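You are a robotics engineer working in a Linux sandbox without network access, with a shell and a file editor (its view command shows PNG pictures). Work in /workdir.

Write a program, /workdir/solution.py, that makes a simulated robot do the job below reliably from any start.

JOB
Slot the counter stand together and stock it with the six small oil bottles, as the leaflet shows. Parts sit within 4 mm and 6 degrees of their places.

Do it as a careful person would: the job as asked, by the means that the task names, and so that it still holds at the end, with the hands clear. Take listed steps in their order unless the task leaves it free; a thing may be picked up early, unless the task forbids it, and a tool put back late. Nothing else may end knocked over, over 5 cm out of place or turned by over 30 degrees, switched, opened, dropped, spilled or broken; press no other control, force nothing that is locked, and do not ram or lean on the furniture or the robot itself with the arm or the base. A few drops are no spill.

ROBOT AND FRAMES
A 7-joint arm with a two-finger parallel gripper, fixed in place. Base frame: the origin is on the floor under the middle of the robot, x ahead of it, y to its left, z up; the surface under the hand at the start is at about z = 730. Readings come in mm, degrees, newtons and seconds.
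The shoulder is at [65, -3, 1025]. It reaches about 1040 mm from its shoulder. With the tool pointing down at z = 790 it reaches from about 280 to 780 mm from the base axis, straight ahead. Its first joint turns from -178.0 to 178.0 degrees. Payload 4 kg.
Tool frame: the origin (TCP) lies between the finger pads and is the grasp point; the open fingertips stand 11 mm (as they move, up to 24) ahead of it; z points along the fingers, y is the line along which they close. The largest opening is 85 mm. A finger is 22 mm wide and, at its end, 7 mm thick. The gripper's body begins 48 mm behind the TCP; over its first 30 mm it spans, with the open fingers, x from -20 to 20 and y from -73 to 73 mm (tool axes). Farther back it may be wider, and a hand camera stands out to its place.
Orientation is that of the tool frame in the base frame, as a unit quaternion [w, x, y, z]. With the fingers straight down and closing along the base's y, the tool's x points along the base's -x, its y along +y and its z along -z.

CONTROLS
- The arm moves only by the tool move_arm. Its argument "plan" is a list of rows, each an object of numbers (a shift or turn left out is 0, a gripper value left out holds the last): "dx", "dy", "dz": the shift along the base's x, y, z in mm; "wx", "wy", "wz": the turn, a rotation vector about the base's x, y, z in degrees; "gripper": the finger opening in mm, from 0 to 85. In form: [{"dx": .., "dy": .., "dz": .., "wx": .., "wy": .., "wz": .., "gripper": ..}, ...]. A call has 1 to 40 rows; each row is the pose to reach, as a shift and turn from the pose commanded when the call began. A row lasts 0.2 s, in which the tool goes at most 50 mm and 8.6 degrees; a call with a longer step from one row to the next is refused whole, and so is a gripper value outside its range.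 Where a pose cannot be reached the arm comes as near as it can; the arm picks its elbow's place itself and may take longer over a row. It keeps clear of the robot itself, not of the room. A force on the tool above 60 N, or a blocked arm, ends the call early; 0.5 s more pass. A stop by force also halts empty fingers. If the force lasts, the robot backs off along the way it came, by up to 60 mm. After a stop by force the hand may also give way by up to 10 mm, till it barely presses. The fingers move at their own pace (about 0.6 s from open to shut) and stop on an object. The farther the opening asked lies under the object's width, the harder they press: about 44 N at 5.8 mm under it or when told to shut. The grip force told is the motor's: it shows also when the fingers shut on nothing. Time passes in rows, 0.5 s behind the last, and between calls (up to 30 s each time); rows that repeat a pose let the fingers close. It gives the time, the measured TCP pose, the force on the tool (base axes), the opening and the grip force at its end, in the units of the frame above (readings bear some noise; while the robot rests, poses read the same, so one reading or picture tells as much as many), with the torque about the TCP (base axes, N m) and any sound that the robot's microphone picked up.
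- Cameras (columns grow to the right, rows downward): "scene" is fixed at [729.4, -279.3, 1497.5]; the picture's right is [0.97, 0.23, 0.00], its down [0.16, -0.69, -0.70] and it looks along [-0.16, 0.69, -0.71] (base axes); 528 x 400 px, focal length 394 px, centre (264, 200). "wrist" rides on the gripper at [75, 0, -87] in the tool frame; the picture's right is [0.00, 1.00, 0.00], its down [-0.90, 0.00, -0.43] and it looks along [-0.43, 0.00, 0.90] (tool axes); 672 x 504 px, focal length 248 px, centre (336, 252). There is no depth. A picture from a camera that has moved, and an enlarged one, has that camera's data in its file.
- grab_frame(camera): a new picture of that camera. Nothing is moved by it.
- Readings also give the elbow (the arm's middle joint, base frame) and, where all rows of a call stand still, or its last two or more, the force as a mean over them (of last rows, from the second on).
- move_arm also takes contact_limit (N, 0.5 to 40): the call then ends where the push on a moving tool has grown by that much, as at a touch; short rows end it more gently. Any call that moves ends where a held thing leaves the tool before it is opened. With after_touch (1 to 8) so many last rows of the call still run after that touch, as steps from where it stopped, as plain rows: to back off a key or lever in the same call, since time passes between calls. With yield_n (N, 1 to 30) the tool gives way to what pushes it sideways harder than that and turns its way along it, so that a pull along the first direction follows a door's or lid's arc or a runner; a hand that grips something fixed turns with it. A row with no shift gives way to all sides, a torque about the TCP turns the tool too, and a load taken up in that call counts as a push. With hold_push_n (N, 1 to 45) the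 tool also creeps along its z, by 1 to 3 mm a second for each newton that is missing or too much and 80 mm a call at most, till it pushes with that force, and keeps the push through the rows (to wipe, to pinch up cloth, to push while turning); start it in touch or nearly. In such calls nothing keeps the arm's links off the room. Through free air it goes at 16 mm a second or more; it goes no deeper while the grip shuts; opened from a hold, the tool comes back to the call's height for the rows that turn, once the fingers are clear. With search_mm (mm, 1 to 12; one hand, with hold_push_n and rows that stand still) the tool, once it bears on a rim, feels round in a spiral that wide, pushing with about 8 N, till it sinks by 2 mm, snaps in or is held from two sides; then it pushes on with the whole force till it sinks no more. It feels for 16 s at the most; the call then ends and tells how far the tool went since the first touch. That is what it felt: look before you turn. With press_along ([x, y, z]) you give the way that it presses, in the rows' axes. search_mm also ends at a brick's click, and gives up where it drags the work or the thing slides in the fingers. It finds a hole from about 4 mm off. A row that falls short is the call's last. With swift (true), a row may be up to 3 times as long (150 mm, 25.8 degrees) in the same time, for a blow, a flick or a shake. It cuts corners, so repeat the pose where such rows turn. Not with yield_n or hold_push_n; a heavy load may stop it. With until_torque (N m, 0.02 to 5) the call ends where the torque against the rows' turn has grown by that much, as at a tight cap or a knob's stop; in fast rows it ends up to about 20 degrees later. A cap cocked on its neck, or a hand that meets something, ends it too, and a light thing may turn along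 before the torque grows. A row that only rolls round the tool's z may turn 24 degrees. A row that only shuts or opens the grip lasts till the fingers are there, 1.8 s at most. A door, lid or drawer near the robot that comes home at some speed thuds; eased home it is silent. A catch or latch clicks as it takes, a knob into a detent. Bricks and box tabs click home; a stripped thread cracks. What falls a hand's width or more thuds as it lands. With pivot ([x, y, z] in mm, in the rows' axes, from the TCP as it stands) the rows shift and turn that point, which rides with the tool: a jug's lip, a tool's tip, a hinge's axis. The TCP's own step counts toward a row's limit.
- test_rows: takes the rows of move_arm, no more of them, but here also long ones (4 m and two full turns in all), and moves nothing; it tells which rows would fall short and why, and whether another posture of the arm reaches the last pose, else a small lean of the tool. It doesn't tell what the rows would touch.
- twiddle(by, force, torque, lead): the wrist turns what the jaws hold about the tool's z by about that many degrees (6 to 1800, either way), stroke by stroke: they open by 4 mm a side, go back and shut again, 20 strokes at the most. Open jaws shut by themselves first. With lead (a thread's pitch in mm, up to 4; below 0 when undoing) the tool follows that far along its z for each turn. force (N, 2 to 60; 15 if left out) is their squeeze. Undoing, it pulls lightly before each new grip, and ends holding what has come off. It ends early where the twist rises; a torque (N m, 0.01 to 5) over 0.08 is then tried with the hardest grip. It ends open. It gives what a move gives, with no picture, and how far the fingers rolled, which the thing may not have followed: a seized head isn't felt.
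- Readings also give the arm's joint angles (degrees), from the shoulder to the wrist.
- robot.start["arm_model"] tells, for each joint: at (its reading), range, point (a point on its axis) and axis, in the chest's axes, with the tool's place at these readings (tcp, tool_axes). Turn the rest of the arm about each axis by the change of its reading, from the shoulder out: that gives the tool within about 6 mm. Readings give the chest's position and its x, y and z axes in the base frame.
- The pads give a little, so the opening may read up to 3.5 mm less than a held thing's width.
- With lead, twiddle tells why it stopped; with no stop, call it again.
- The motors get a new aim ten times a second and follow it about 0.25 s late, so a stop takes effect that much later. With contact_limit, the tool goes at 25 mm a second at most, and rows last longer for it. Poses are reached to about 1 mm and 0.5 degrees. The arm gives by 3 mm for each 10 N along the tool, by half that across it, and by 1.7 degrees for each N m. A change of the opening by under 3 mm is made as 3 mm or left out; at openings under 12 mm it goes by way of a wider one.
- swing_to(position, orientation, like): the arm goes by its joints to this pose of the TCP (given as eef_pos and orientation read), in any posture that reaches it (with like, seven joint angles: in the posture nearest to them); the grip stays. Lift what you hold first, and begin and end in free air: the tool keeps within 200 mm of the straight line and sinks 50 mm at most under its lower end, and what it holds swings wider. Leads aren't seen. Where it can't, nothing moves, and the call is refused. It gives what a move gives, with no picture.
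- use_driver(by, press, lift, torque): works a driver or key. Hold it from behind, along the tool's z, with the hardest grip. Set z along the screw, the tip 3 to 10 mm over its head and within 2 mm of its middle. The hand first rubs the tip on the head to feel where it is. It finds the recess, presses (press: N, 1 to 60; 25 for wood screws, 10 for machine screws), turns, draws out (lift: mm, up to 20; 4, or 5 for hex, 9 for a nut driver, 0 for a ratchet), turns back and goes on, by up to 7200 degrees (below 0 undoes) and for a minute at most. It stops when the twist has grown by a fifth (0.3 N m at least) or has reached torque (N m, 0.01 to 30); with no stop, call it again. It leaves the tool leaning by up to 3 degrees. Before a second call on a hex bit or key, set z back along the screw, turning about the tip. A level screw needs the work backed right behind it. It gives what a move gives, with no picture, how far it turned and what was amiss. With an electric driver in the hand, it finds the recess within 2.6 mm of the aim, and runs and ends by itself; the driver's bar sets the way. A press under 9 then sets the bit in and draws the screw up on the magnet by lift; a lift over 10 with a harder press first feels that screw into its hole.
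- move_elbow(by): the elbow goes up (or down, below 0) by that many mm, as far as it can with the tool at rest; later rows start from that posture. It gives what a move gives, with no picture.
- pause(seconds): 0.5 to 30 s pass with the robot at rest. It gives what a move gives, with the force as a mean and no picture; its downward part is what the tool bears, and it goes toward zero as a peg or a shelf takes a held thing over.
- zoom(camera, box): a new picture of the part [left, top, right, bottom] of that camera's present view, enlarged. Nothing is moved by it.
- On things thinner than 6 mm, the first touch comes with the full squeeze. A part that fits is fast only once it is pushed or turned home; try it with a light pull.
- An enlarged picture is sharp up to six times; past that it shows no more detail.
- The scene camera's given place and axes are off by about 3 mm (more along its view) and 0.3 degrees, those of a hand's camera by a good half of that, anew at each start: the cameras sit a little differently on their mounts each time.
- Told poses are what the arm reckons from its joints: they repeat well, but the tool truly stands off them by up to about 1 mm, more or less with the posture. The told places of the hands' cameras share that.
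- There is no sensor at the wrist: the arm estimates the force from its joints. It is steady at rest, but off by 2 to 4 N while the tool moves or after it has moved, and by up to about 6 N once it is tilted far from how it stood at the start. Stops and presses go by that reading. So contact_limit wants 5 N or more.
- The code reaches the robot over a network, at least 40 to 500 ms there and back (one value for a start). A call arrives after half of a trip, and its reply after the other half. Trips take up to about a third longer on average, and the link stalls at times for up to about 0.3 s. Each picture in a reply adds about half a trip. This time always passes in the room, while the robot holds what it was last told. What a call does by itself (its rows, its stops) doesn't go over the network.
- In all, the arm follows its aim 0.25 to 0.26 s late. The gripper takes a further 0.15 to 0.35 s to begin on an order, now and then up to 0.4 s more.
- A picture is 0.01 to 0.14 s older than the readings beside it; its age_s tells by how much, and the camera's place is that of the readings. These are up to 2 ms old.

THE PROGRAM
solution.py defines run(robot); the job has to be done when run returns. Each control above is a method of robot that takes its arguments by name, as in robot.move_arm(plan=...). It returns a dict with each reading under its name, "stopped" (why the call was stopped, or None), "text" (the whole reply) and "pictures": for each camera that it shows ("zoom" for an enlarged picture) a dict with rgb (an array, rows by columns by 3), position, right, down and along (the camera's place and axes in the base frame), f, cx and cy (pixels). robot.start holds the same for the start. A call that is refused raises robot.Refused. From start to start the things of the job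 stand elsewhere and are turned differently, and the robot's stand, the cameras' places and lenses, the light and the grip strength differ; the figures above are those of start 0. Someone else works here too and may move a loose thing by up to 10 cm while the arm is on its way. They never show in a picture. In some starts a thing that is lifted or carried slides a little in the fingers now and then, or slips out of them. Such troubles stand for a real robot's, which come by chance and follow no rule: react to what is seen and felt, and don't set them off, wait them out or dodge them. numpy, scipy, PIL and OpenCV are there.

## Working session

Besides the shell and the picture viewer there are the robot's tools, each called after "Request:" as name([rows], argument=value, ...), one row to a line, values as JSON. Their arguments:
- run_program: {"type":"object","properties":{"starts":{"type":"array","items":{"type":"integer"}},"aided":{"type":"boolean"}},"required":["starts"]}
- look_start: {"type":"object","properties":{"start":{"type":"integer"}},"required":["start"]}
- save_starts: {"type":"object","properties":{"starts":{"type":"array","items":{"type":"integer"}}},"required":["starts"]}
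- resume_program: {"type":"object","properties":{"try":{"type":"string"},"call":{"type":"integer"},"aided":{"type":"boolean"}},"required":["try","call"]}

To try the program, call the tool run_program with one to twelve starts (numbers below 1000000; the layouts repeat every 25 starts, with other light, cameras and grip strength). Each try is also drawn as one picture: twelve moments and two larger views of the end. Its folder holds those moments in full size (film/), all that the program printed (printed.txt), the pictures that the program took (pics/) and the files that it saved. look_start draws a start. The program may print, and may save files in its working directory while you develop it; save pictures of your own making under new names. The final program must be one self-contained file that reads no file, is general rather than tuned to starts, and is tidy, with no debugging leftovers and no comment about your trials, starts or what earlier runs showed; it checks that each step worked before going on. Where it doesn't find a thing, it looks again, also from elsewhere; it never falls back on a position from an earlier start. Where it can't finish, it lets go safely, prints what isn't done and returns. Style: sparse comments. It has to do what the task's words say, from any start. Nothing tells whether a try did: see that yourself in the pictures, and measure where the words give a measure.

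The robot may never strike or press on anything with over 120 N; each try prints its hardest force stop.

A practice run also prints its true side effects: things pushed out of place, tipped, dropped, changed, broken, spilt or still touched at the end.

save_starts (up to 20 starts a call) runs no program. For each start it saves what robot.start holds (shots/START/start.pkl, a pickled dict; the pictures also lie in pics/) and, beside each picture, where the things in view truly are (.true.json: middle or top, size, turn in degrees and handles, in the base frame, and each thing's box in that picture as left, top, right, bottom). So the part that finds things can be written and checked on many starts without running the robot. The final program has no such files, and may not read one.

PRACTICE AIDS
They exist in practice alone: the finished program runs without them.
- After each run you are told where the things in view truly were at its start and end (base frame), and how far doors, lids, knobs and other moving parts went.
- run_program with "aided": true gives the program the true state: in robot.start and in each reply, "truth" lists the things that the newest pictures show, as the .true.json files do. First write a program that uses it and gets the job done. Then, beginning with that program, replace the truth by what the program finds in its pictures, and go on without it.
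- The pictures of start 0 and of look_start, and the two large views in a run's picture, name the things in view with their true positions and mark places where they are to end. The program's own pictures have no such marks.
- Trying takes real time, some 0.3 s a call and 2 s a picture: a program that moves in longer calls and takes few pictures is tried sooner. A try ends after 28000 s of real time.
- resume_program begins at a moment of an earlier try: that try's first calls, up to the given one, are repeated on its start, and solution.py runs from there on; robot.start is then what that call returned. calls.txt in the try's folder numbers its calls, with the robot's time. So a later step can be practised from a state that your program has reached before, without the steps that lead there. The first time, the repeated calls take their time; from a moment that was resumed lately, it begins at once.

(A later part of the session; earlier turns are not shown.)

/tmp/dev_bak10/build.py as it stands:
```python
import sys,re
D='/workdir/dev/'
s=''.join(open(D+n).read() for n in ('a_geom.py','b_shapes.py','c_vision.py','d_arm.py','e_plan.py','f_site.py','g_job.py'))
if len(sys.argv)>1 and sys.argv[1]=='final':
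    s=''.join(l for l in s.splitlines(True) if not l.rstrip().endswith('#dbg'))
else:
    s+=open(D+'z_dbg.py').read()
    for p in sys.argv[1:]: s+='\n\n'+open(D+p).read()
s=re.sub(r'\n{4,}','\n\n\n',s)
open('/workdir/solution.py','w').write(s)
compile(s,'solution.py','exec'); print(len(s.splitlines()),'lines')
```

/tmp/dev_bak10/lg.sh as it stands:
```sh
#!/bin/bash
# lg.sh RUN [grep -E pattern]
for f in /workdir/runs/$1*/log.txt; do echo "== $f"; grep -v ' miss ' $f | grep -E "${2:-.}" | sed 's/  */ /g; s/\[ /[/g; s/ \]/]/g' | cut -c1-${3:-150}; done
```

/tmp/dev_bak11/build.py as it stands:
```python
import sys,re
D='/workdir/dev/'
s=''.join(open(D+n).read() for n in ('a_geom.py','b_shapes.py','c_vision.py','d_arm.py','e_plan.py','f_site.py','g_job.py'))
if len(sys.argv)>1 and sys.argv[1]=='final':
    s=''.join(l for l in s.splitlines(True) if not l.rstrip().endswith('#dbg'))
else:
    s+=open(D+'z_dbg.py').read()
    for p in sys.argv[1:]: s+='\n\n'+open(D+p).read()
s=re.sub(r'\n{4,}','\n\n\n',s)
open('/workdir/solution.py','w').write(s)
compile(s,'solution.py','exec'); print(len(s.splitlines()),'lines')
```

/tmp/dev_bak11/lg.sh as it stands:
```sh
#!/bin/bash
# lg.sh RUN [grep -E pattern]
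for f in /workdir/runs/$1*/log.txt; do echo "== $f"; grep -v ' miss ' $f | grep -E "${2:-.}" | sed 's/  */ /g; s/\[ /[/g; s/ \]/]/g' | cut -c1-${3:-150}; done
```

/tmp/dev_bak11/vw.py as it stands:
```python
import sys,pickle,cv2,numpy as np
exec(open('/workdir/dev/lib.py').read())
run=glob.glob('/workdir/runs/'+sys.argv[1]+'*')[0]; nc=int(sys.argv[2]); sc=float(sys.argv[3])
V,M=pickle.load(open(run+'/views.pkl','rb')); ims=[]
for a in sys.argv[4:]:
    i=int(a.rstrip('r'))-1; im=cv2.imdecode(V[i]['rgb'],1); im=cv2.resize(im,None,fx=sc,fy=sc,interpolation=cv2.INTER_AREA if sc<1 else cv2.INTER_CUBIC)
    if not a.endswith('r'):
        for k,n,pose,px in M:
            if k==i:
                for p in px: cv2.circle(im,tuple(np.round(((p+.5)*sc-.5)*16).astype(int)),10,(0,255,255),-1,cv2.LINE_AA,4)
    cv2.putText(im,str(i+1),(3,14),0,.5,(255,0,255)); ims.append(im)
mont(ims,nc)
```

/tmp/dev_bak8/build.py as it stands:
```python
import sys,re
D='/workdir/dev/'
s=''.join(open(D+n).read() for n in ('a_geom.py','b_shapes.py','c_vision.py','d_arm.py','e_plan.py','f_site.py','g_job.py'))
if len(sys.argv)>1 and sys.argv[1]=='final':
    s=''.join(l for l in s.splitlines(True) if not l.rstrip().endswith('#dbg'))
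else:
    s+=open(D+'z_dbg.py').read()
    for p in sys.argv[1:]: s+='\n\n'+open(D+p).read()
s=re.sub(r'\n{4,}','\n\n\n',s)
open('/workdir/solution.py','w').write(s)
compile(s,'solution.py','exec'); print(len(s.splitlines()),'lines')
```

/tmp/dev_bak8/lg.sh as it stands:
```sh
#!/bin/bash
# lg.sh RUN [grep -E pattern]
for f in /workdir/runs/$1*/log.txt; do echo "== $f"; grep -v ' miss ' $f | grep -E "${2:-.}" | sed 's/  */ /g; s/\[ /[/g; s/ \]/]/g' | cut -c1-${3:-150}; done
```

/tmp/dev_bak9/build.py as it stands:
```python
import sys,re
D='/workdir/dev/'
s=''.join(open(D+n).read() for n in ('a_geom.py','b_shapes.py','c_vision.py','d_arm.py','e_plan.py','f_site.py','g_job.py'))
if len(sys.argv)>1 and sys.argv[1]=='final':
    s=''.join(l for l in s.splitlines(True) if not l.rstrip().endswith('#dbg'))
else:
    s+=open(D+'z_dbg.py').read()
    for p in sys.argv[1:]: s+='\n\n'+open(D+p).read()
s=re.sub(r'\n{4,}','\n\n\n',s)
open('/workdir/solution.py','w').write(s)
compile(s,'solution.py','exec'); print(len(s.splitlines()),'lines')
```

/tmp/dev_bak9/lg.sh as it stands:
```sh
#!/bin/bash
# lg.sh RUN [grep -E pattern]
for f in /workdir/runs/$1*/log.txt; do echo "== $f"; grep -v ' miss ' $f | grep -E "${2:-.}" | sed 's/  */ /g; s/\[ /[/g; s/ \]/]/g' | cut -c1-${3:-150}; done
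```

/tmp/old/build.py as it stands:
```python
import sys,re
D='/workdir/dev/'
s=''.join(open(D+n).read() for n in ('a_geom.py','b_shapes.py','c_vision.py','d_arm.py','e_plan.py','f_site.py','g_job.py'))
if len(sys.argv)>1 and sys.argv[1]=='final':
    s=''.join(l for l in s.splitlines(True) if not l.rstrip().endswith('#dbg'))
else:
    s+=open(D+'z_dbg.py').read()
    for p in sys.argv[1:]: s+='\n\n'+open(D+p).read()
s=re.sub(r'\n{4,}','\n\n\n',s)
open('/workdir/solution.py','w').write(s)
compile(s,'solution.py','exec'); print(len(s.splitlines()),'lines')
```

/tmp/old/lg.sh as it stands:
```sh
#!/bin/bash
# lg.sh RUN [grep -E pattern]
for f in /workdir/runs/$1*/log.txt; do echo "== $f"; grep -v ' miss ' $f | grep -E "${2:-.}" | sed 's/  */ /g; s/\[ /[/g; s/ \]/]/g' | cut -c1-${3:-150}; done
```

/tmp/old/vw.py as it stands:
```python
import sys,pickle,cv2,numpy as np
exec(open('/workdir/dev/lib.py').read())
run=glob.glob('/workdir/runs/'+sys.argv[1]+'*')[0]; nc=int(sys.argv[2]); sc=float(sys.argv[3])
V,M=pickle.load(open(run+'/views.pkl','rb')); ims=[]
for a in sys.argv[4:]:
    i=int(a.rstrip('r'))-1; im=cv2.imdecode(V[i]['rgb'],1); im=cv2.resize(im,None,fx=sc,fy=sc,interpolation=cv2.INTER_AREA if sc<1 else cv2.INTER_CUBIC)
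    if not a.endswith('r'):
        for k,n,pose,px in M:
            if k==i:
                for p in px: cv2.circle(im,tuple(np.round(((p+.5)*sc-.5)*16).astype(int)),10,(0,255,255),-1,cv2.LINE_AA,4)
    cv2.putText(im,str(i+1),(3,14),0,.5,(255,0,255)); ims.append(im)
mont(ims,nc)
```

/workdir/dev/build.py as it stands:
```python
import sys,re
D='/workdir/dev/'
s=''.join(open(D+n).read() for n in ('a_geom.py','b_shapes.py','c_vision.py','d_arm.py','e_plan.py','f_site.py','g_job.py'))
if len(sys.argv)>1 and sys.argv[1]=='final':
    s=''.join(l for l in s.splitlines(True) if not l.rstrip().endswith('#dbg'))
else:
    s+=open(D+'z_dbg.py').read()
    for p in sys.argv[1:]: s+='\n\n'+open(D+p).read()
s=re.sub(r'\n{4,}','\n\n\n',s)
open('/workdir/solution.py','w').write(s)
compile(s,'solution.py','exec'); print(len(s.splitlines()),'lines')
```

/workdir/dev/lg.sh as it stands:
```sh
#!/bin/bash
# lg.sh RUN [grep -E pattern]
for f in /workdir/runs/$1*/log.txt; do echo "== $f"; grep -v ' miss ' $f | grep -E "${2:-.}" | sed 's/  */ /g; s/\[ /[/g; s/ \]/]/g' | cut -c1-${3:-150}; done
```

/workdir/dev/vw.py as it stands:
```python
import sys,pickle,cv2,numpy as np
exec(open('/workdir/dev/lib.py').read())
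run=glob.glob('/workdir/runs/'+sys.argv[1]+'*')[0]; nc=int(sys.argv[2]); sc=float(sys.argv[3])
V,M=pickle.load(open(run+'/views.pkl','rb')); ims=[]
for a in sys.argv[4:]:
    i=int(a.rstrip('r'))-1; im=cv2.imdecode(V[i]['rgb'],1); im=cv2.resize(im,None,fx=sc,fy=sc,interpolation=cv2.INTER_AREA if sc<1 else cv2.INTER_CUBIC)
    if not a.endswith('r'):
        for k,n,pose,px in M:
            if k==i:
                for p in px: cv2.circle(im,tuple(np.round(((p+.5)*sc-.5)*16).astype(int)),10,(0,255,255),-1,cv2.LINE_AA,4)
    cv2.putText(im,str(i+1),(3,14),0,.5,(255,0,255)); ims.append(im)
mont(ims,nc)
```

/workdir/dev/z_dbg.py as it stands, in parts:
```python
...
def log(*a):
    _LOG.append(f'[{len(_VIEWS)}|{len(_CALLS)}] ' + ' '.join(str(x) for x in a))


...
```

```bash
cd /workdir; python dev/build.py; cp -r dev /tmp/dev_bak12
```

```text
2135 lines
```

Request:
run_program(starts=[109,110,111,112,113,114])

```text
start 109: the program ran to its end; ended at 1183 s after 501 calls; force stops 0; side effects: none; picture: runs/051_start109/film.png
truly, at the start (base frame, mm): stand foot middle [464.0, 381.0, 740.0], turned -43.0 degrees; side panel middle [274.0, 487.0, 845.0], turned -53.0 degrees; side panel middle [577.0, 254.0, 845.0], turned -47.0 degrees; cross brace middle [248.0, 521.0, 760.0], turned 37.0 degrees; yellow price rail middle [223.0, 554.0, 756.0], turned 37.0 degrees; green price rail middle [635.0, 193.0, 756.0], turned 43.0 degrees; sign board middle [606.0, 224.0, 769.0], turned 43.0 degrees; bottle shelf middle [253.0, 301.0, 736.0], turned -44.0 degrees; small palm oil bottle middle [392.0, 552.0, 788.0], turned 50.0 degrees; small palm oil bottle middle [150.0, 631.0, 788.0], turned 36.0 degrees; small palm oil bottle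 middle [119.0, 429.0, 788.0], turned 164.0 degrees; bottle shelf middle [439.0, 98.0, 736.0], turned -44.0 degrees; small coconut oil bottle middle [771.0, 174.0, 788.0], turned 164.0 degrees; small coconut oil bottle middle [632.0, 66.0, 788.0], turned -40.0 degrees; small coconut oil bottle middle [574.0, 26.0, 788.0], turned -107.0 degrees; board holder middle [606.0, 224.0, 742.0], turned -47.0 degrees
truly, at the end (base frame, mm): stand foot middle [464.0, 380.0, 740.0], turned -43.0 degrees; side panel middle [395.0, 444.0, 842.0], turned -43.0 degrees; side panel middle [534.0, 315.0, 842.0], turned -43.0 degrees; cross brace middle [490.0, 409.0, 786.0], turned -43.0 degrees; yellow price rail middle [411.0, 323.0, 796.0], turned -43.0 degrees; green price rail middle [464.0, 380.0, 838.0], turned -43.0 degrees; sign board middle [518.0, 436.0, 947.0], turned -43.0 degrees; bottle shelf middle [437.0, 351.0, 770.0], turned 137.0 degrees; small palm oil bottle middle [396.0, 389.0, 828.0], turned 67.0 degrees; small palm oil bottle middle [479.0, 312.0, 828.0], turned -21.0 degrees; small palm oil bottle middle [438.0, 352.0, 828.0], turned 107.0 degrees; bottle shelf middle [490.0, 408.0, 812.0], turned -43.0 degrees; small coconut oil bottle middle [492.0, 408.0, 870.0], turned -164.0 degrees; small coconut oil bottle middle [449.0, 447.0, 870.0], turned 7.0 degrees; small coconut oil bottle middle [533.0, 370.0, 870.0], turned -90.0 degrees; board holder middle [606.0, 224.0, 742.0], turned -47.0 degrees
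[] 14 done
views 105 time 1182.5 cpu 102 MB 340

start 110: the program ran to its end; ended at 1583 s after 846 calls; force stops 0; side effects: none; picture: runs/051_start110/film.png
truly, at the start (base frame, mm): stand foot middle [489.0, 307.0, 740.0], turned -40.0 degrees; side panel middle [361.0, 421.0, 845.0], turned -43.0 degrees; side panel middle [619.0, 173.0, 845.0], turned -32.0 degrees; cross brace middle [330.0, 450.0, 760.0], turned 47.0 degrees; yellow price rail middle [299.0, 478.0, 756.0], turned 47.0 degrees; green price rail middle [690.0, 128.0, 756.0], turned 58.0 degrees; sign board middle [655.0, 150.0, 769.0], turned 58.0 degrees; bottle shelf middle [210.0, 293.0, 736.0], turned -54.0 degrees; small palm oil bottle middle [154.0, 620.0, 788.0], turned 11.0 degrees; small palm oil bottle middle [131.0, 422.0, 788.0], turned 44.0 degrees; small palm oil bottle middle [279.0, 573.0, 788.0], turned -174.0 degrees; bottle shelf middle [432.0, 105.0, 736.0], turned -50.0 degrees; small coconut oil bottle middle [588.0, -24.0, 788.0], turned -36.0 degrees; small coconut oil bottle middle [727.0, 56.0, 788.0], turned 117.0 degrees; small coconut oil bottle middle [784.0, 84.0, 788.0], turned -50.0 degrees; board holder middle [655.0, 150.0, 742.0], turned -32.0 degrees
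truly, at the end (base frame, mm): stand foot middle [489.0, 307.0, 740.0], turned -40.0 degrees; side panel middle [416.0, 368.0, 842.0], turned -40.0 degrees; side panel middle [562.0, 247.0, 841.0], turned -40.0 degrees; cross brace middle [514.0, 337.0, 786.0], turned -40.0 degrees; yellow price rail middle [439.0, 248.0, 797.0], turned -40.0 degrees; green price rail middle [489.0, 307.0, 838.0], turned -40.0 degrees; sign board middle [540.0, 367.0, 947.0], turned -40.0 degrees; bottle shelf middle [514.0, 337.0, 812.0], turned 140.0 degrees; small palm oil bottle middle [507.0, 241.0, 828.0], turned -95.0 degrees; small palm oil bottle middle [464.0, 277.0, 828.0], turned -10.0 degrees; small palm oil bottle middle [420.0, 315.0, 828.0], turned 140.0 degrees; bottle shelf middle [464.0, 277.0, 770.0], turned -40.0 degrees; small coconut oil bottle middle [514.0, 337.0, 870.0], turned -1.0 degrees; small coconut oil bottle middle [471.0, 374.0, 870.0], turned 170.0 degrees; small coconut oil bottle middle [558.0, 301.0, 870.0], turned -45.0 degrees; board holder middle [668.0, 132.0, 742.0], turned -36.0 degrees
Looking again: the side panel is not seen in the fingers
Looking again: a part slipped out of the fingers
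Looking again: a part slipped out of the fingers
Looking again: a part slipped out of the fingers
Looking again: a part slipped out of the fingers
["[28|103] TROUBLE the side panel is not seen in the fingers ('side panel', array([563.51, 2", "[94|433] TROUBLE a part slipped out of the fingers ('green bottle', array([728.44,  56.9 ,", "[123|574] TROUBLE a part slipped out of the fingers ('yellow bottle', array([280.62, 574.8", "[137|630] TROUBLE a part slipped out of the fingers ('yellow bottle', array([280.68, 575.1", "[161|742] TROUBLE a part slipped out of the fingers ('yellow bottle', array([155.16, 621.7"] 14 done
views 184 time 1582.6 cpu 215 MB 383

start 111: the program ran to its end; ended at 1806 s after 799 calls; force stops 0; side effects: none; picture: runs/051_start111/film.png
truly, at the start (base frame, mm): stand foot middle [613.0, 274.0, 740.0], turned -50.0 degrees; side panel middle [449.0, 367.0, 845.0], turned -62.0 degrees; side panel middle [696.0, 107.0, 845.0], turned -48.0 degrees; cross brace middle [429.0, 405.0, 760.0], turned 28.0 degrees; yellow price rail middle [410.0, 442.0, 756.0], turned 28.0 degrees; green price rail middle [753.0, 45.0, 756.0], turned 42.0 degrees; sign board middle [724.0, 76.0, 769.0], turned 42.0 degrees; bottle shelf middle [364.0, 209.0, 736.0], turned -54.0 degrees; small palm oil bottle middle [307.0, 446.0, 788.0], turned 138.0 degrees; small palm oil bottle middle [189.0, 463.0, 788.0], turned -67.0 degrees; small palm oil bottle middle [229.0, 321.0, 788.0], turned -29.0 degrees; bottle shelf middle [536.0, 38.0, 736.0], turned -44.0 degrees; small coconut oil bottle middle [698.0, -102.0, 788.0], turned -102.0 degrees; small coconut oil bottle middle [610.0, -93.0, 788.0], turned 58.0 degrees; small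 coconut oil bottle middle [817.0, -30.0, 788.0], turned -133.0 degrees; board holder middle [429.0, 405.0, 742.0], turned -62.0 degrees
truly, at the end (base frame, mm): stand foot middle [593.0, 262.0, 740.0], turned -49.0 degrees; side panel middle [532.0, 333.0, 842.0], turned -49.0 degrees; side panel middle [656.0, 190.0, 841.0], turned -49.0 degrees; cross brace middle [623.0, 288.0, 786.0], turned -49.0 degrees; yellow price rail middle [535.0, 211.0, 797.0], turned -49.0 degrees; green price rail middle [594.0, 262.0, 838.0], turned -49.0 degrees; sign board middle [653.0, 312.0, 947.0], turned -49.0 degrees; bottle shelf middle [623.0, 288.0, 812.0], turned -49.0 degrees; small palm oil bottle middle [526.0, 280.0, 828.0], turned 103.0 degrees; small palm oil bottle middle [602.0, 194.0, 828.0], turned 28.0 degrees; small palm oil bottle middle [565.0, 237.0, 828.0], turned -43.0 degrees; bottle shelf middle [564.0, 237.0, 770.0], turned -49.0 degrees; small coconut oil bottle middle [662.0, 245.0, 870.0], turned -76.0 degrees; small coconut oil bottle middle [587.0, 331.0, 870.0], turned 129.0 degrees; small coconut oil bottle middle [623.0, 287.0, 870.0], turned -137.0 degrees; board holder middle [724.0, 76.0, 742.0], turned -48.0 degrees
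Looking again: a part slipped out of the fingers
Looking again: a part slipped out of the fingers
["[112|594] TROUBLE a part slipped out of the fingers ('yellow bottle', array([255.95, 418.6", "[133|686] TROUBLE a part slipped out of the fingers ('yellow bottle', array([374.48, 234.8"] 14 done
views 160 time 1804.7 cpu 135 MB 395

start 112: the program ran to its end; ended at 1155 s after 541 calls; force stops 0; side effects: none; picture: runs/051_start112/film.png
truly, at the start (base frame, mm): stand foot middle [671.0, 258.0, 740.0], turned -42.0 degrees; side panel middle [537.0, 387.0, 845.0], turned -21.0 degrees; side panel middle [717.0, 69.0, 845.0], turned -45.0 degrees; cross brace middle [498.0, 403.0, 760.0], turned 69.0 degrees; yellow price rail middle [459.0, 418.0, 756.0], turned 69.0 degrees; green price rail middle [776.0, 10.0, 756.0], turned 45.0 degrees; sign board middle [747.0, 40.0, 769.0], turned 45.0 degrees; bottle shelf middle [383.0, 248.0, 736.0], turned 146.0 degrees; small palm oil bottle middle [234.0, 419.0, 788.0], turned 106.0 degrees; small palm oil bottle middle [438.0, 537.0, 788.0], turned 110.0 degrees; small palm oil bottle middle [299.0, 376.0, 788.0], turned -128.0 degrees; bottle shelf middle [592.0, -60.0, 736.0], turned -44.0 degrees; small coconut oil bottle middle [900.0, 106.0, 788.0], turned -115.0 degrees; small coconut oil bottle middle [876.0, 181.0, 788.0], turned 72.0 degrees; small coconut oil bottle middle [711.0, -163.0, 788.0], turned 89.0 degrees; pan rest middle [169.0, 480.0, 807.0], turned -135.0 degrees
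truly, at the end (base frame, mm): stand foot middle [636.0, 226.0, 740.0], turned -42.0 degrees; side panel middle [565.0, 289.0, 841.0], turned -41.0 degrees; side panel middle [707.0, 163.0, 841.0], turned -42.0 degrees; cross brace middle [662.0, 255.0, 786.0], turned -42.0 degrees; yellow price rail middle [584.0, 168.0, 796.0], turned -42.0 degrees; green price rail middle [636.0, 226.0, 838.0], turned -42.0 degrees; sign board middle [688.0, 284.0, 947.0], turned -42.0 degrees; bottle shelf middle [610.0, 197.0, 770.0], turned 138.0 degrees; small palm oil bottle middle [652.0, 158.0, 828.0], turned 20.0 degrees; small palm oil bottle middle [610.0, 198.0, 828.0], turned 54.0 degrees; small palm oil bottle middle [567.0, 235.0, 828.0], turned -172.0 degrees; bottle shelf middle [662.0, 256.0, 812.0], turned -42.0 degrees; small coconut oil bottle middle [661.0, 256.0, 870.0], turned -112.0 degrees; small coconut oil bottle middle [619.0, 292.0, 870.0], turned 105.0 degrees; small coconut oil bottle middle [705.0, 218.0, 870.0], turned 122.0 degrees; board holder middle [747.0, 39.0, 742.0], turned -44.0 degrees
[] 14 done
views 111 time 1154.2 cpu 114 MB 319

start 113: the program ran to its end; ended at 1079 s after 511 calls; force stops 0; side effects: none; picture: runs/051_start113/film.png
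truly, at the start (base frame, mm): stand foot middle [592.0, 363.0, 740.0], turned 47.0 degrees; side panel middle [431.0, 433.0, 845.0], turned -50.0 degrees; side panel middle [709.0, 251.0, 845.0], turned -69.0 degrees; cross brace middle [405.0, 465.0, 760.0], turned 40.0 degrees; yellow price rail middle [378.0, 497.0, 756.0], turned 40.0 degrees; green price rail middle [739.0, 173.0, 756.0], turned 21.0 degrees; sign board middle [724.0, 212.0, 769.0], turned 21.0 degrees; bottle shelf middle [336.0, 292.0, 736.0], turned -37.0 degrees; small palm oil bottle middle [541.0, 548.0, 788.0], turned 3.0 degrees; small palm oil bottle middle [248.0, 467.0, 788.0], turned 95.0 degrees; small palm oil bottle middle [326.0, 681.0, 788.0], turned 125.0 degrees; bottle shelf middle [525.0, 122.0, 736.0], turned -56.0 degrees; small coconut oil bottle middle [661.0, -35.0, 788.0], turned 113.0 degrees; small coconut oil bottle middle [711.0, 12.0, 788.0], turned -9.0 degrees; small coconut oil bottle middle [782.0, 33.0, 788.0], turned 29.0 degrees; pan rest middle [134.0, 586.0, 807.0], turned -135.0 degrees
truly, at the end (base frame, mm): stand foot middle [581.0, 351.0, 740.0], turned 47.0 degrees; side panel middle [646.0, 420.0, 841.0], turned -133.0 degrees; side panel middle [517.0, 282.0, 841.0], turned -133.0 degrees; cross brace middle [610.0, 325.0, 786.0], turned 47.0 degrees; yellow price rail middle [524.0, 404.0, 796.0], turned 47.0 degrees; green price rail middle [582.0, 351.0, 838.0], turned 47.0 degrees; sign board middle [638.0, 298.0, 947.0], turned 47.0 degrees; bottle shelf middle [553.0, 378.0, 770.0], turned 47.0 degrees; small palm oil bottle middle [592.0, 419.0, 828.0], turned -10.0 degrees; small palm oil bottle middle [554.0, 377.0, 828.0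], turned 36.0 degrees; small palm oil bottle middle [514.0, 337.0, 828.0], turned 66.0 degrees; bottle shelf middle [610.0, 325.0, 812.0], turned 47.0 degrees; small coconut oil bottle middle [571.0, 283.0, 870.0], turned -155.0 degrees; small coconut oil bottle middle [611.0, 325.0, 870.0], turned 23.0 degrees; small coconut oil bottle middle [649.0, 366.0, 870.0], turned 64.0 degrees; board holder middle [405.0, 465.0, 742.0], turned -50.0 degrees
[] 14 done
views 107 time 1079.1 cpu 112 MB 316

start 114: the program ran to its end; ended at 1400 s after 639 calls; force stops 0; side effects: none; picture: runs/051_start114/film.png
truly, at the start (base frame, mm): stand foot middle [610.0, 346.0, 740.0], turned -45.0 degrees; side panel middle [473.0, 454.0, 845.0], turned -30.0 degrees; side panel middle [681.0, 179.0, 845.0], turned -40.0 degrees; cross brace middle [437.0, 475.0, 760.0], turned 60.0 degrees; yellow price rail middle [400.0, 496.0, 756.0], turned 60.0 degrees; green price rail middle [746.0, 126.0, 756.0], turned 50.0 degrees; sign board middle [713.0, 153.0, 769.0], turned 50.0 degrees; bottle shelf middle [364.0, 284.0, 736.0], turned -43.0 degrees; small palm oil bottle middle [334.0, 555.0, 788.0], turned 56.0 degrees; small palm oil bottle middle [232.0, 448.0, 788.0], turned -61.0 degrees; small palm oil bottle middle [384.0, 637.0, 788.0], turned -94.0 degrees; bottle shelf middle [509.0, 107.0, 736.0], turned -43.0 degrees; small coconut oil bottle middle [506.0, 251.0, 788.0], turned 27.0 degrees; small coconut oil bottle middle [644.0, -3.0, 788.0], turned 32.0 degrees; small coconut oil bottle middle [892.0, 241.0, 788.0], turned -144.0 degrees
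truly, at the end (base frame, mm): stand foot middle [566.0, 302.0, 740.0], turned -45.0 degrees; side panel middle [499.0, 368.0, 841.0], turned -45.0 degrees; side panel middle [633.0, 235.0, 841.0], turned -45.0 degrees; cross brace middle [593.0, 329.0, 786.0], turned -45.0 degrees; yellow price rail middle [510.0, 246.0, 798.0], turned -45.0 degrees; green price rail middle [566.0, 302.0, 839.0], turned -45.0 degrees; sign board middle [621.0, 357.0, 947.0], turned -45.0 degrees; bottle shelf middle [593.0, 329.0, 812.0], turned -45.0 degrees; small palm oil bottle middle [499.0, 314.0, 828.0], turned 26.0 degrees; small palm oil bottle middle [538.0, 274.0, 828.0], turned -150.0 degrees; small palm oil bottle middle [579.0, 235.0, 828.0], turned -169.0 degrees; bottle shelf middle [538.0, 274.0, 770.0], turned -45.0 degrees; small coconut oil bottle middle [553.0, 369.0, 870.0], turned 42.0 degrees; small coconut oil bottle middle [634.0, 289.0, 870.0], turned 62.0 degrees; small coconut oil bottle middle [593.0, 329.0, 870.0], turned -83.0 degrees; board holder middle [713.0, 153.0, 742.0], turned -40.0 degrees
[] 14 done
views 122 time 1399.3 cpu 113 MB 365
```

```bash
cd /workdir; dev/lg.sh 051_start110 . 150 | awk '/stage seat side panel/{n++} n>=2' | sed -n '1,75p' | grep -v "found\|weak"; echo; dev/lg.sh 051_start114 . 150 | awk '/stage seat yellow rail/{n++} n>=1' | grep -E "eased|pushed|slid|sits yellow rail|stage|in hand|CAUGHT" | head -24;  dev/lg.sh 051_start114 'sits yellow rail' | tail -1; dev/lg.sh 051 'pushed hard|slid|lodged'
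```

```text
[23|83] stage seat side panel 1
[23|85] fingers 30 30.4 
[23|86] swing [28.3, 23.3, -1.4, 68.8, 0.4, 88.0, 0.0] [29. 23. 0. 69. 0. 88. 0.] [0.49 -0.16 -0.01 0.14 -0.08 -0.11] 
[23|86] pick side panel [2. 0. 81.56] lean 26 firm [7. 42. 0. 96. -41. 31. 84.]
[23|87] fingers 30 30.4 
[24|91] sight [-0.15 0.07 0. 0. 0. 0.16] 0.96 
[26|96] sight [-0.22 -0.07 -0. 0. 0. -0.01] 0.99 
[26|97] fingers 0 8.7 
[26|97] width 8.7 [2.1 -0.8 -0.8] 25.9
[28|103] in hand [0.91 -0.15 -6.9 -0.03 8.69 -0.33] 0.48 
[28|103] TROUBLE the side panel is not seen in the fingers ('side panel', array([563.51, 246. , 876.59]))
[30|108] in hand [0.95 0.06 -4.9 -0.09 8.87 -0.54] 0.48 
[30|110] set down 0 [0.59 0.98 33.06] [0.9 0.6 -1.6]
[30|113] set down 1 [0.53 0.24 32.06] [1.4 -1.3 -2.4]
[30|116] set down -1 [-0.46 0.61 30.56] [1.7 -2.5 -2.1]
[30|119] set down 2 [1.08 -0.69 29.66] [0.7 -0.6 -1.9]
[30|122] set down -2 [-1.8 1.35 28.66] [-0.7 -1.4 1.7]
[30|125] set down 3.5 [1.74 -0.79 27.76] [1. -0.3 -1.5]
[30|128] set down -3.5 [-1.97 1.55 26.76] [1.2 0. -1.9]
[30|131] fingers 30 30.4 
[30|136] fingers 30 30.4 
[30|137] swing [16.0, 23.3, -1.7, 68.8, 0.8, 88.1, -0.3] [17. 23. 0. 69. -0. 88. 0.] [0.1 -0.27 0.02 -0.08 -0.24 -0.07] 
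[35|152] foot [-0.55 -0.08 0. 0. 0. 0.] 0.95
[39|164] foot [0.11 -0.15 0. 0. 0. 0.01] 0.95
[39|164] hunt side panel
[39|164] hull side panel 0.51 [629.08 182.53 851.53] 
[39|164] hull side panel 0.37 [639.83 174.48 849.84] 
[39|164] hull side panel 0.29 [115.53 780.43 826.52] 
[39|164] hull side panel 0.25 [674.37 139.25 777.16] 
[39|164] hull side panel 0.22 [495.54 303.97 1000.47] 
[39|164] hull side panel 0.2 [677.21 189.92 891.43] 
[39|164] hull side panel 0.19 [149.77 665.95 856.1] 
[39|164] hull side panel 0.17 [508.27 294.63 967.5] 
[39|164] hull side panel 0.12 [462.4 699.57 1007.9] 
[39|164] guess 1.49 [625.83 184.4 847.47] 
[43|176] hull side panel 0.33 [638.12 184.32 845.31] 
[43|176] hull side panel 0.19 [626.68 185.4 859.76] 
[43|176] hull side panel 0.16 [542.68 89.51 976.44] 
[43|176] examined side panel [1.2 0.36 0.55 0.06] [625.85 184.6 847.9] [-0.35 -0.02 0.94] 
[43|176] guess 0.55 [616.57 175.42 875.94] 
[43|176] guess 0.23 [116.97 776.46 827.59] 
[43|176] guess -0.01 [566.21 248.72 853.53] 
[43|176] guess -0.02 [563.5 243.04 843.98] 
[46|185] foot [0.46 0.38 0. 0. 0. 0.01] 0.98
[46|185] sits side panel [-0.35 0.27 -0.5 0.03 0.27 0.03] 0.83 
[46|185] lean [0.0] 
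[46|185] plan 0.5
[46|185] stage seat side panel 2
[46|187] fingers 30 30.4 
[46|188] swing [17.7, 23.1, 0.2, 69.1, -0.1, 87.8, 0.5] [18. 23. 0. 69. -0. 88. 0.] [0.14 -0.49 -0.06 0. 0. -0.27] 
[46|188] pick side panel [2. 0. 81.56] lean 5 firm [16. 47. 0. 78. -4. 51. 44.]

[71|357] stage seat yellow rail 1
[76|377] in hand [0. -0.22 -0.15 -0. -0. -0.26] 0.94 
[77|380] eased 1.4 [0.15 0.73 23.71] lag 0.3 [1.6 -2.7 0.1] False
[77|381] eased 1.4 [0.19 -0.04 18.62] lag 3.2 [-0.3 -0.4 5.2] False
[77|382] eased 1.4 [0.18 0.09 13.24] lag 1.8 [0. -2.5 6.5] False
[77|383] eased 1.4 [0.35 -0.54 9.46] lag 2.0 [-1.3 0.4 5.1] False
[77|384] eased 1.4 [0.02 -0.78 1.81] lag 1.8 [0.5 -2.9 6.] False
[77|385] pushed [0.29 -0.69 -0.09 0.11 0.13 0.04] [-0.3 -1.5 4.7] [0.54, 0.11, -0.28]
[78|390] sits yellow rail [0.28 -0.71 0.14 -0.22 -0.44 0.07] 0.91 
[78|390] stage seat green bottle 1
[81|408] in hand [-0.05 -0.59 -0.39 0.51 0.38 0.] 0.62 
[82|411] eased 1.4 [-1.46 0.9 3.22] lag -0.2 [-1.1 0.6 0.5] False
[82|412] eased 1.4 [-0.05 0.33 0.42] lag 0.4 [-0.9 -0.5 -0.5] False
[82|413] pushed [-0.26 0.11 -0.48 -0.01 0.05 0.07] [-0.5 -0.2 2.1] [0.28, 0.05, -0.18]
[83|418] sits yellow rail [0.43 -0.62 0.06 -0.14 -0.4 0.06] 0.99 
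[83|418] stage seat green bottle 1
[86|436] in hand [0.01 -0.6 0.03 -0. 0.01 0.] 0.94 
[87|439] eased 1.4 [-0.85 0.99 3.88] lag 0.5 [-1.5 -1. 0.4] False
[87|440] eased 1.4 [0.42 0.21 1.07] lag 1.1 [-0.4 -0.6 1.] False
[87|441] pushed [0.48 0.4 -0.23 0.04 -0.14 0.08] [0.1 -0.3 3.4] [0.17, 0.26, -0.33]
[88|446] sits yellow rail [0.25 -0.64 0.22 -0.15 -0.45 0.06] 0.97 
[88|446] stage seat green bottle 1
[91|464] in hand [0.05 -0.15 -0. 0.1 0.29 0.] 0.88 
[92|467] eased 1.4 [-1.06 1.01 3.77] lag 0.4 [-0.6 -0.5 0.6] False
[122|639] sits yellow rail [-0.22 -0.87 1.31 -0.28 -1.06 0.08] 0.96 
== /workdir/runs/051_start109/log.txt
[43|182] slid 0 [0.17 0.26 1.3] [2.8 -3.3 4.5]
== /workdir/runs/051_start110/log.txt
== /workdir/runs/051_start111/log.txt
[53|255] stage lodged shelf 2
== /workdir/runs/051_start112/log.txt
[107|509] slid 0 [2.4 0.09 5.16] [2. 1.5 8.6]
[107|510] slid 3 [2.41 0.05 5.15] [-2.4 2.2 9.2]
[107|511] slid 5 [2.55 0.11 5.13] [-3.5 2.9 9.4]
[107|512] slid 7 [3.39 0.18 5.31] [-5.8 4. 9.7]
[107|513] slid 0 [3.37 0.07 5.32] [4.1 0.4 8.6]
[107|514] slid -3 [2.38 0.05 5.14] [6.6 -0.2 8.2]
[107|515] slid -5 [1.82 -0.04 5.14] [7.5 -0.9 8.]
[107|516] slid -7 [-1.04 -0.94 4.48] [2.2 -1.4 6.1]
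[107|517] slid 0 [-0.39 -1.04 4.35] [-3.1 1.6 7.3]
[107|518] slid 6 [2.25 -0.75 4.42] [-5.1 2.7 7.9]
[107|519] slid 9 [4.26 -0.23 4.4] [-6.5 4. 7.7]
[107|520] slid 0 [2.97 -0.4 3.68] [0.8 -0.1 6.2]
[107|521] slid -6 [1.09 -0.7 3.58] [5.9 -1.9 5.]
[107|522] slid -9 [-2.45 -0.8 3.48] [3.9 -1.6 5.3]
[107|523] slid 0 [0.77 -0.9 2.16] [-1.4 0.4 4.6]
== /workdir/runs/051_start113/log.txt
== /workdir/runs/051_start114/log.txt
```

```bash
cd /workdir; dev/lg.sh 051_start114 'sits yellow rail|stage|plumbed|squared' 110 | awk '/stage seat yellow rail/{n++} n>=1'; python dev/vw.py 051_start110 3 0.8 26 27 28 29 30; python - <<'E'
import re,glob
# all in-hand fits of panels in recent runs
for f in sorted(glob.glob('/workdir/runs/0[345]*/log.txt')):
    L=open(f).read().split('\n'); cur=None
    for l in L:
        m=re.search(r'pick ([a-z ]+) \[',l)
        if m: cur=m[1]
        m=re.search(r'in hand \[([^\]]*)\] ([\d.]+)',l)
        if m and 'X' not in f and re.search(r'runs/0(3[3-9]|4[0-3]|47|51)',f):
            v=[float(x) for x in m[1].split()]
            if abs(v[2])>2.5 or abs(v[4])>2 or float(m[2])<.5: print(f[14:-8],cur,v,m[2])
E
```

```text
[71|357] stage seat yellow rail 1
[78|390] sits yellow rail [0.28 -0.71 0.14 -0.22 -0.44 0.07] 0.91 
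[78|390] stage seat green bottle 1
[83|418] sits yellow rail [0.43 -0.62 0.06 -0.14 -0.4 0.06] 0.99 
[83|418] stage seat green bottle 1
[88|446] sits yellow rail [0.25 -0.64 0.22 -0.15 -0.45 0.06] 0.97 
[88|446] stage seat green bottle 1
[93|474] sits yellow rail [0.32 -0.61 0.22 -0.25 -0.69 0.04] 0.87 
[93|474] stage seat yellow bottle 1
[98|502] sits yellow rail [0.39 -0.65 0.02 -0.08 -0.54 0.07] 0.9 
[98|502] stage seat yellow bottle 1
[103|530] sits yellow rail [0.51 -0.61 -0.12 -0.07 -0.49 0.07] 0.94 
[103|530] stage seat yellow bottle 1
[108|558] sits yellow rail [0.4 -0.59 -0.18 -0.12 -0.54 0.08] 0.94 
[109|570] plumbed -10.342618519453648 [-5.39 -0.13 -0.25] [0.5 -8.2 5.5]
[109|574] plumbed 0 [-1.26 -0.21 -0.45] [-5.7 -2.4 4.]
[110|579] sits yellow rail [-0.26 -0.65 2.98 -0.25 -1.88 0.17] 0.97 
[111|588] plumbed 0 [-0.73 0.14 -0.54] [-4.6 2.3 6.7]
[112|593] sits yellow rail [0.03 -0.78 1.94 -0.15 -1.01 0.13] 0.99 
[112|593] stage seat sign board 1
[118|625] squared [0.27 -0.49 -0.16] [-2.8 -1.3 10.5]
[119|630] sits yellow rail [0.13 -0.81 1.02 -0.2 -0.85 0.09] 0.99 
[122|639] sits yellow rail [-0.22 -0.87 1.31 -0.28 -1.06 0.08] 0.96 
033_start27 green rail [0.16, -0.64, 2.61, -0.37, 0.31, 0.36] 1.0
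033_start33 green rail [-1.33, 0.2, 2.03, -0.4, 2.97, 0.34] 1.0
033_start33 yellow bottle [1.93, -0.48, 4.83, -0.04, 7.38, 0.7] 0.7
034_start26 side panel [0.42, -0.02, 0.1, 0.35, 2.4, 0.17] 0.99
034_start26 cross brace [-0.0, 0.09, 8.55, -0.0, -0.0, -0.2] 0.86
034_start30 cross brace [-1.01, 0.01, 3.15, 0.21, 0.04, -0.03] 1.0
034_start30 cross brace [1.58, 0.36, 3.16, -0.8, -0.5, -0.77] 0.95
034_start35 cross brace [-0.0, 0.2, -4.92, 0.0, 0.0, -0.02] 0.9
034_start35 shelf [0.41, 0.11, 0.2, -0.25, -0.49, 0.07] 0.13
034_start35 shelf [-0.67, -0.14, 0.59, -0.26, 3.34, 0.11] 0.4
035_start25 green bottle [0.05, -0.24, 2.6, -0.02, 2.81, 0.28] 1.0
035_start25 yellow bottle [-0.66, 0.26, 4.41, -0.08, -0.91, 0.21] 1.0
035_start29 green bottle [-0.03, 0.66, -14.21, 0.1, 0.31, -0.0] 1.0
035_start31 green bottle [-0.46, 0.13, 2.71, -0.01, -0.67, -0.09] 0.87
035_start31 green bottle [-0.36, 0.89, 2.88, -0.05, -0.59, 0.27] 0.85
035_start31 green bottle [-1.64, 0.35, 2.86, -0.05, -0.48, 0.04] 0.1
035_start32 yellow rail [3.23, 0.46, 2.2, -0.44, -2.2, 0.09] 1.0
035_start32 green bottle [1.42, -0.69, 0.95, 0.1, 2.25, 0.61] 0.94
035_start32 sign board [-1.27, 0.18, 2.54, 0.52, -0.97, 0.15] 0.91
035_start33 green rail [4.01, -0.25, -5.16, 0.43, -2.09, 0.4] 0.94
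036_start58 green bottle [0.11, -0.35, -2.71, -0.1, -0.48, 0.0] 1.0
036_start59 green bottle [0.09, 0.39, -5.43, 0.1, 0.34, -0.0] 0.96
036_start59 yellow bottle [0.01, 0.52, -4.63, -0.11, -0.04, 0.0] 0.9
036_start60 sign board [0.0, 0.17, -5.48, -0.0, -0.0, -0.23] 0.95
036_start61 side panel [-2.65, 0.08, -2.58, -0.37, -2.68, 0.45] 0.73
036_start61 side panel [-1.5, -0.22, 0.04, -0.03, 2.87, 0.31] 0.85
036_start61 side panel [0.04, 0.21, -3.12, -0.15, 3.69, 0.36] 0.76
036_start61 side panel [-1.36, 0.3, -8.26, 0.29, 4.25, -0.52] 0.93
036_start61 side panel [-0.88, 0.15, -8.01, 0.02, 4.22, -0.28] 0.94
039_start14 shelf [-0.24, -0.29, 0.28, 0.3, 3.2, -0.05] 0.73
039_start15 side panel [0.08, 0.31, -9.63, 0.17, 4.72, -0.29] 0.82
039_start15 side panel [-0.7, 0.1, -10.13, -0.01, 3.33, 0.07] 0.95
039_start15 yellow bottle [-0.04, 0.1, -2.73, -0.03, 0.11, 0.0] 0.96
042_start20 yellow rail [0.0, 0.11, -2.64, 0.0, 0.0, 0.13] 0.98
042_start21 cross brace [0.0, -0.35, -4.56, -0.0, 0.0, -0.04] 0.98
042_start21 shelf [0.08, 0.33, -6.4, 0.13, 0.39, 0.13] 0.97
042_start22 green rail [-0.0, 0.43, -3.0, -0.0, -0.0, 0.22] 0.96
043_start103 shelf [0.03, -0.6, -5.07, -0.04, 0.17, -0.22] 0.89
043_start103 shelf [0.37, -0.26, -2.81, -0.01, 0.38, 0.22] 0.9
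043_start103 yellow bottle [-0.21, 0.9, 2.78, -0.12, 1.1, -0.18] 0.93
043_start103 yellow bottle [-0.18, 0.14, 2.93, -0.02, 1.37, -0.03] 0.93
043_start103 yellow bottle [-0.23, 0.08, 2.83, 0.03, 1.05, 0.13] 1.0
043_start103 yellow bottle [0.09, -0.59, -4.14, 0.06, -0.16, 0.0] 0.98
051_start110 side panel [0.91, -0.15, -6.9, -0.03, 8.69, -0.33] 0.48
051_start110 side panel [0.95, 0.06, -4.9, -0.09, 8.87, -0.54] 0.48
051_start110 shelf [0.2, -0.03, -2.8, -0.12, 0.3, 0.11] 0.93
051_start110 yellow bottle [0.04, 0.6, -4.68, -0.03, 0.29, -0.0] 1.0
051_start110 sign board [-0.0, -0.59, -4.91, 0.0, -0.0, 0.44] 0.95
051_start111 shelf [0.01, 0.31, -4.75, -0.15, 0.22, 0.3] 0.98
051_start111 yellow bottle [-1.24, 0.28, 3.74, 0.08, -0.64, -0.16] 0.1
051_start112 green rail [0.0, -0.48, -2.69, 0.0, -0.0, -0.02] 0.96
051_start112 green bottle [0.36, -0.86, -4.51, -0.0, -0.38, -0.0] 1.0
051_start112 yellow bottle [0.08, -0.91, -4.87, -0.02, -1.22, 0.0] 0.81
051_start113 shelf [0.18, -0.46, -4.87, -0.11, 0.29, 0.17] 0.96
051_start113 green bottle [0.11, 0.27, -3.61, -0.01, -0.02, 0.0] 0.96
```

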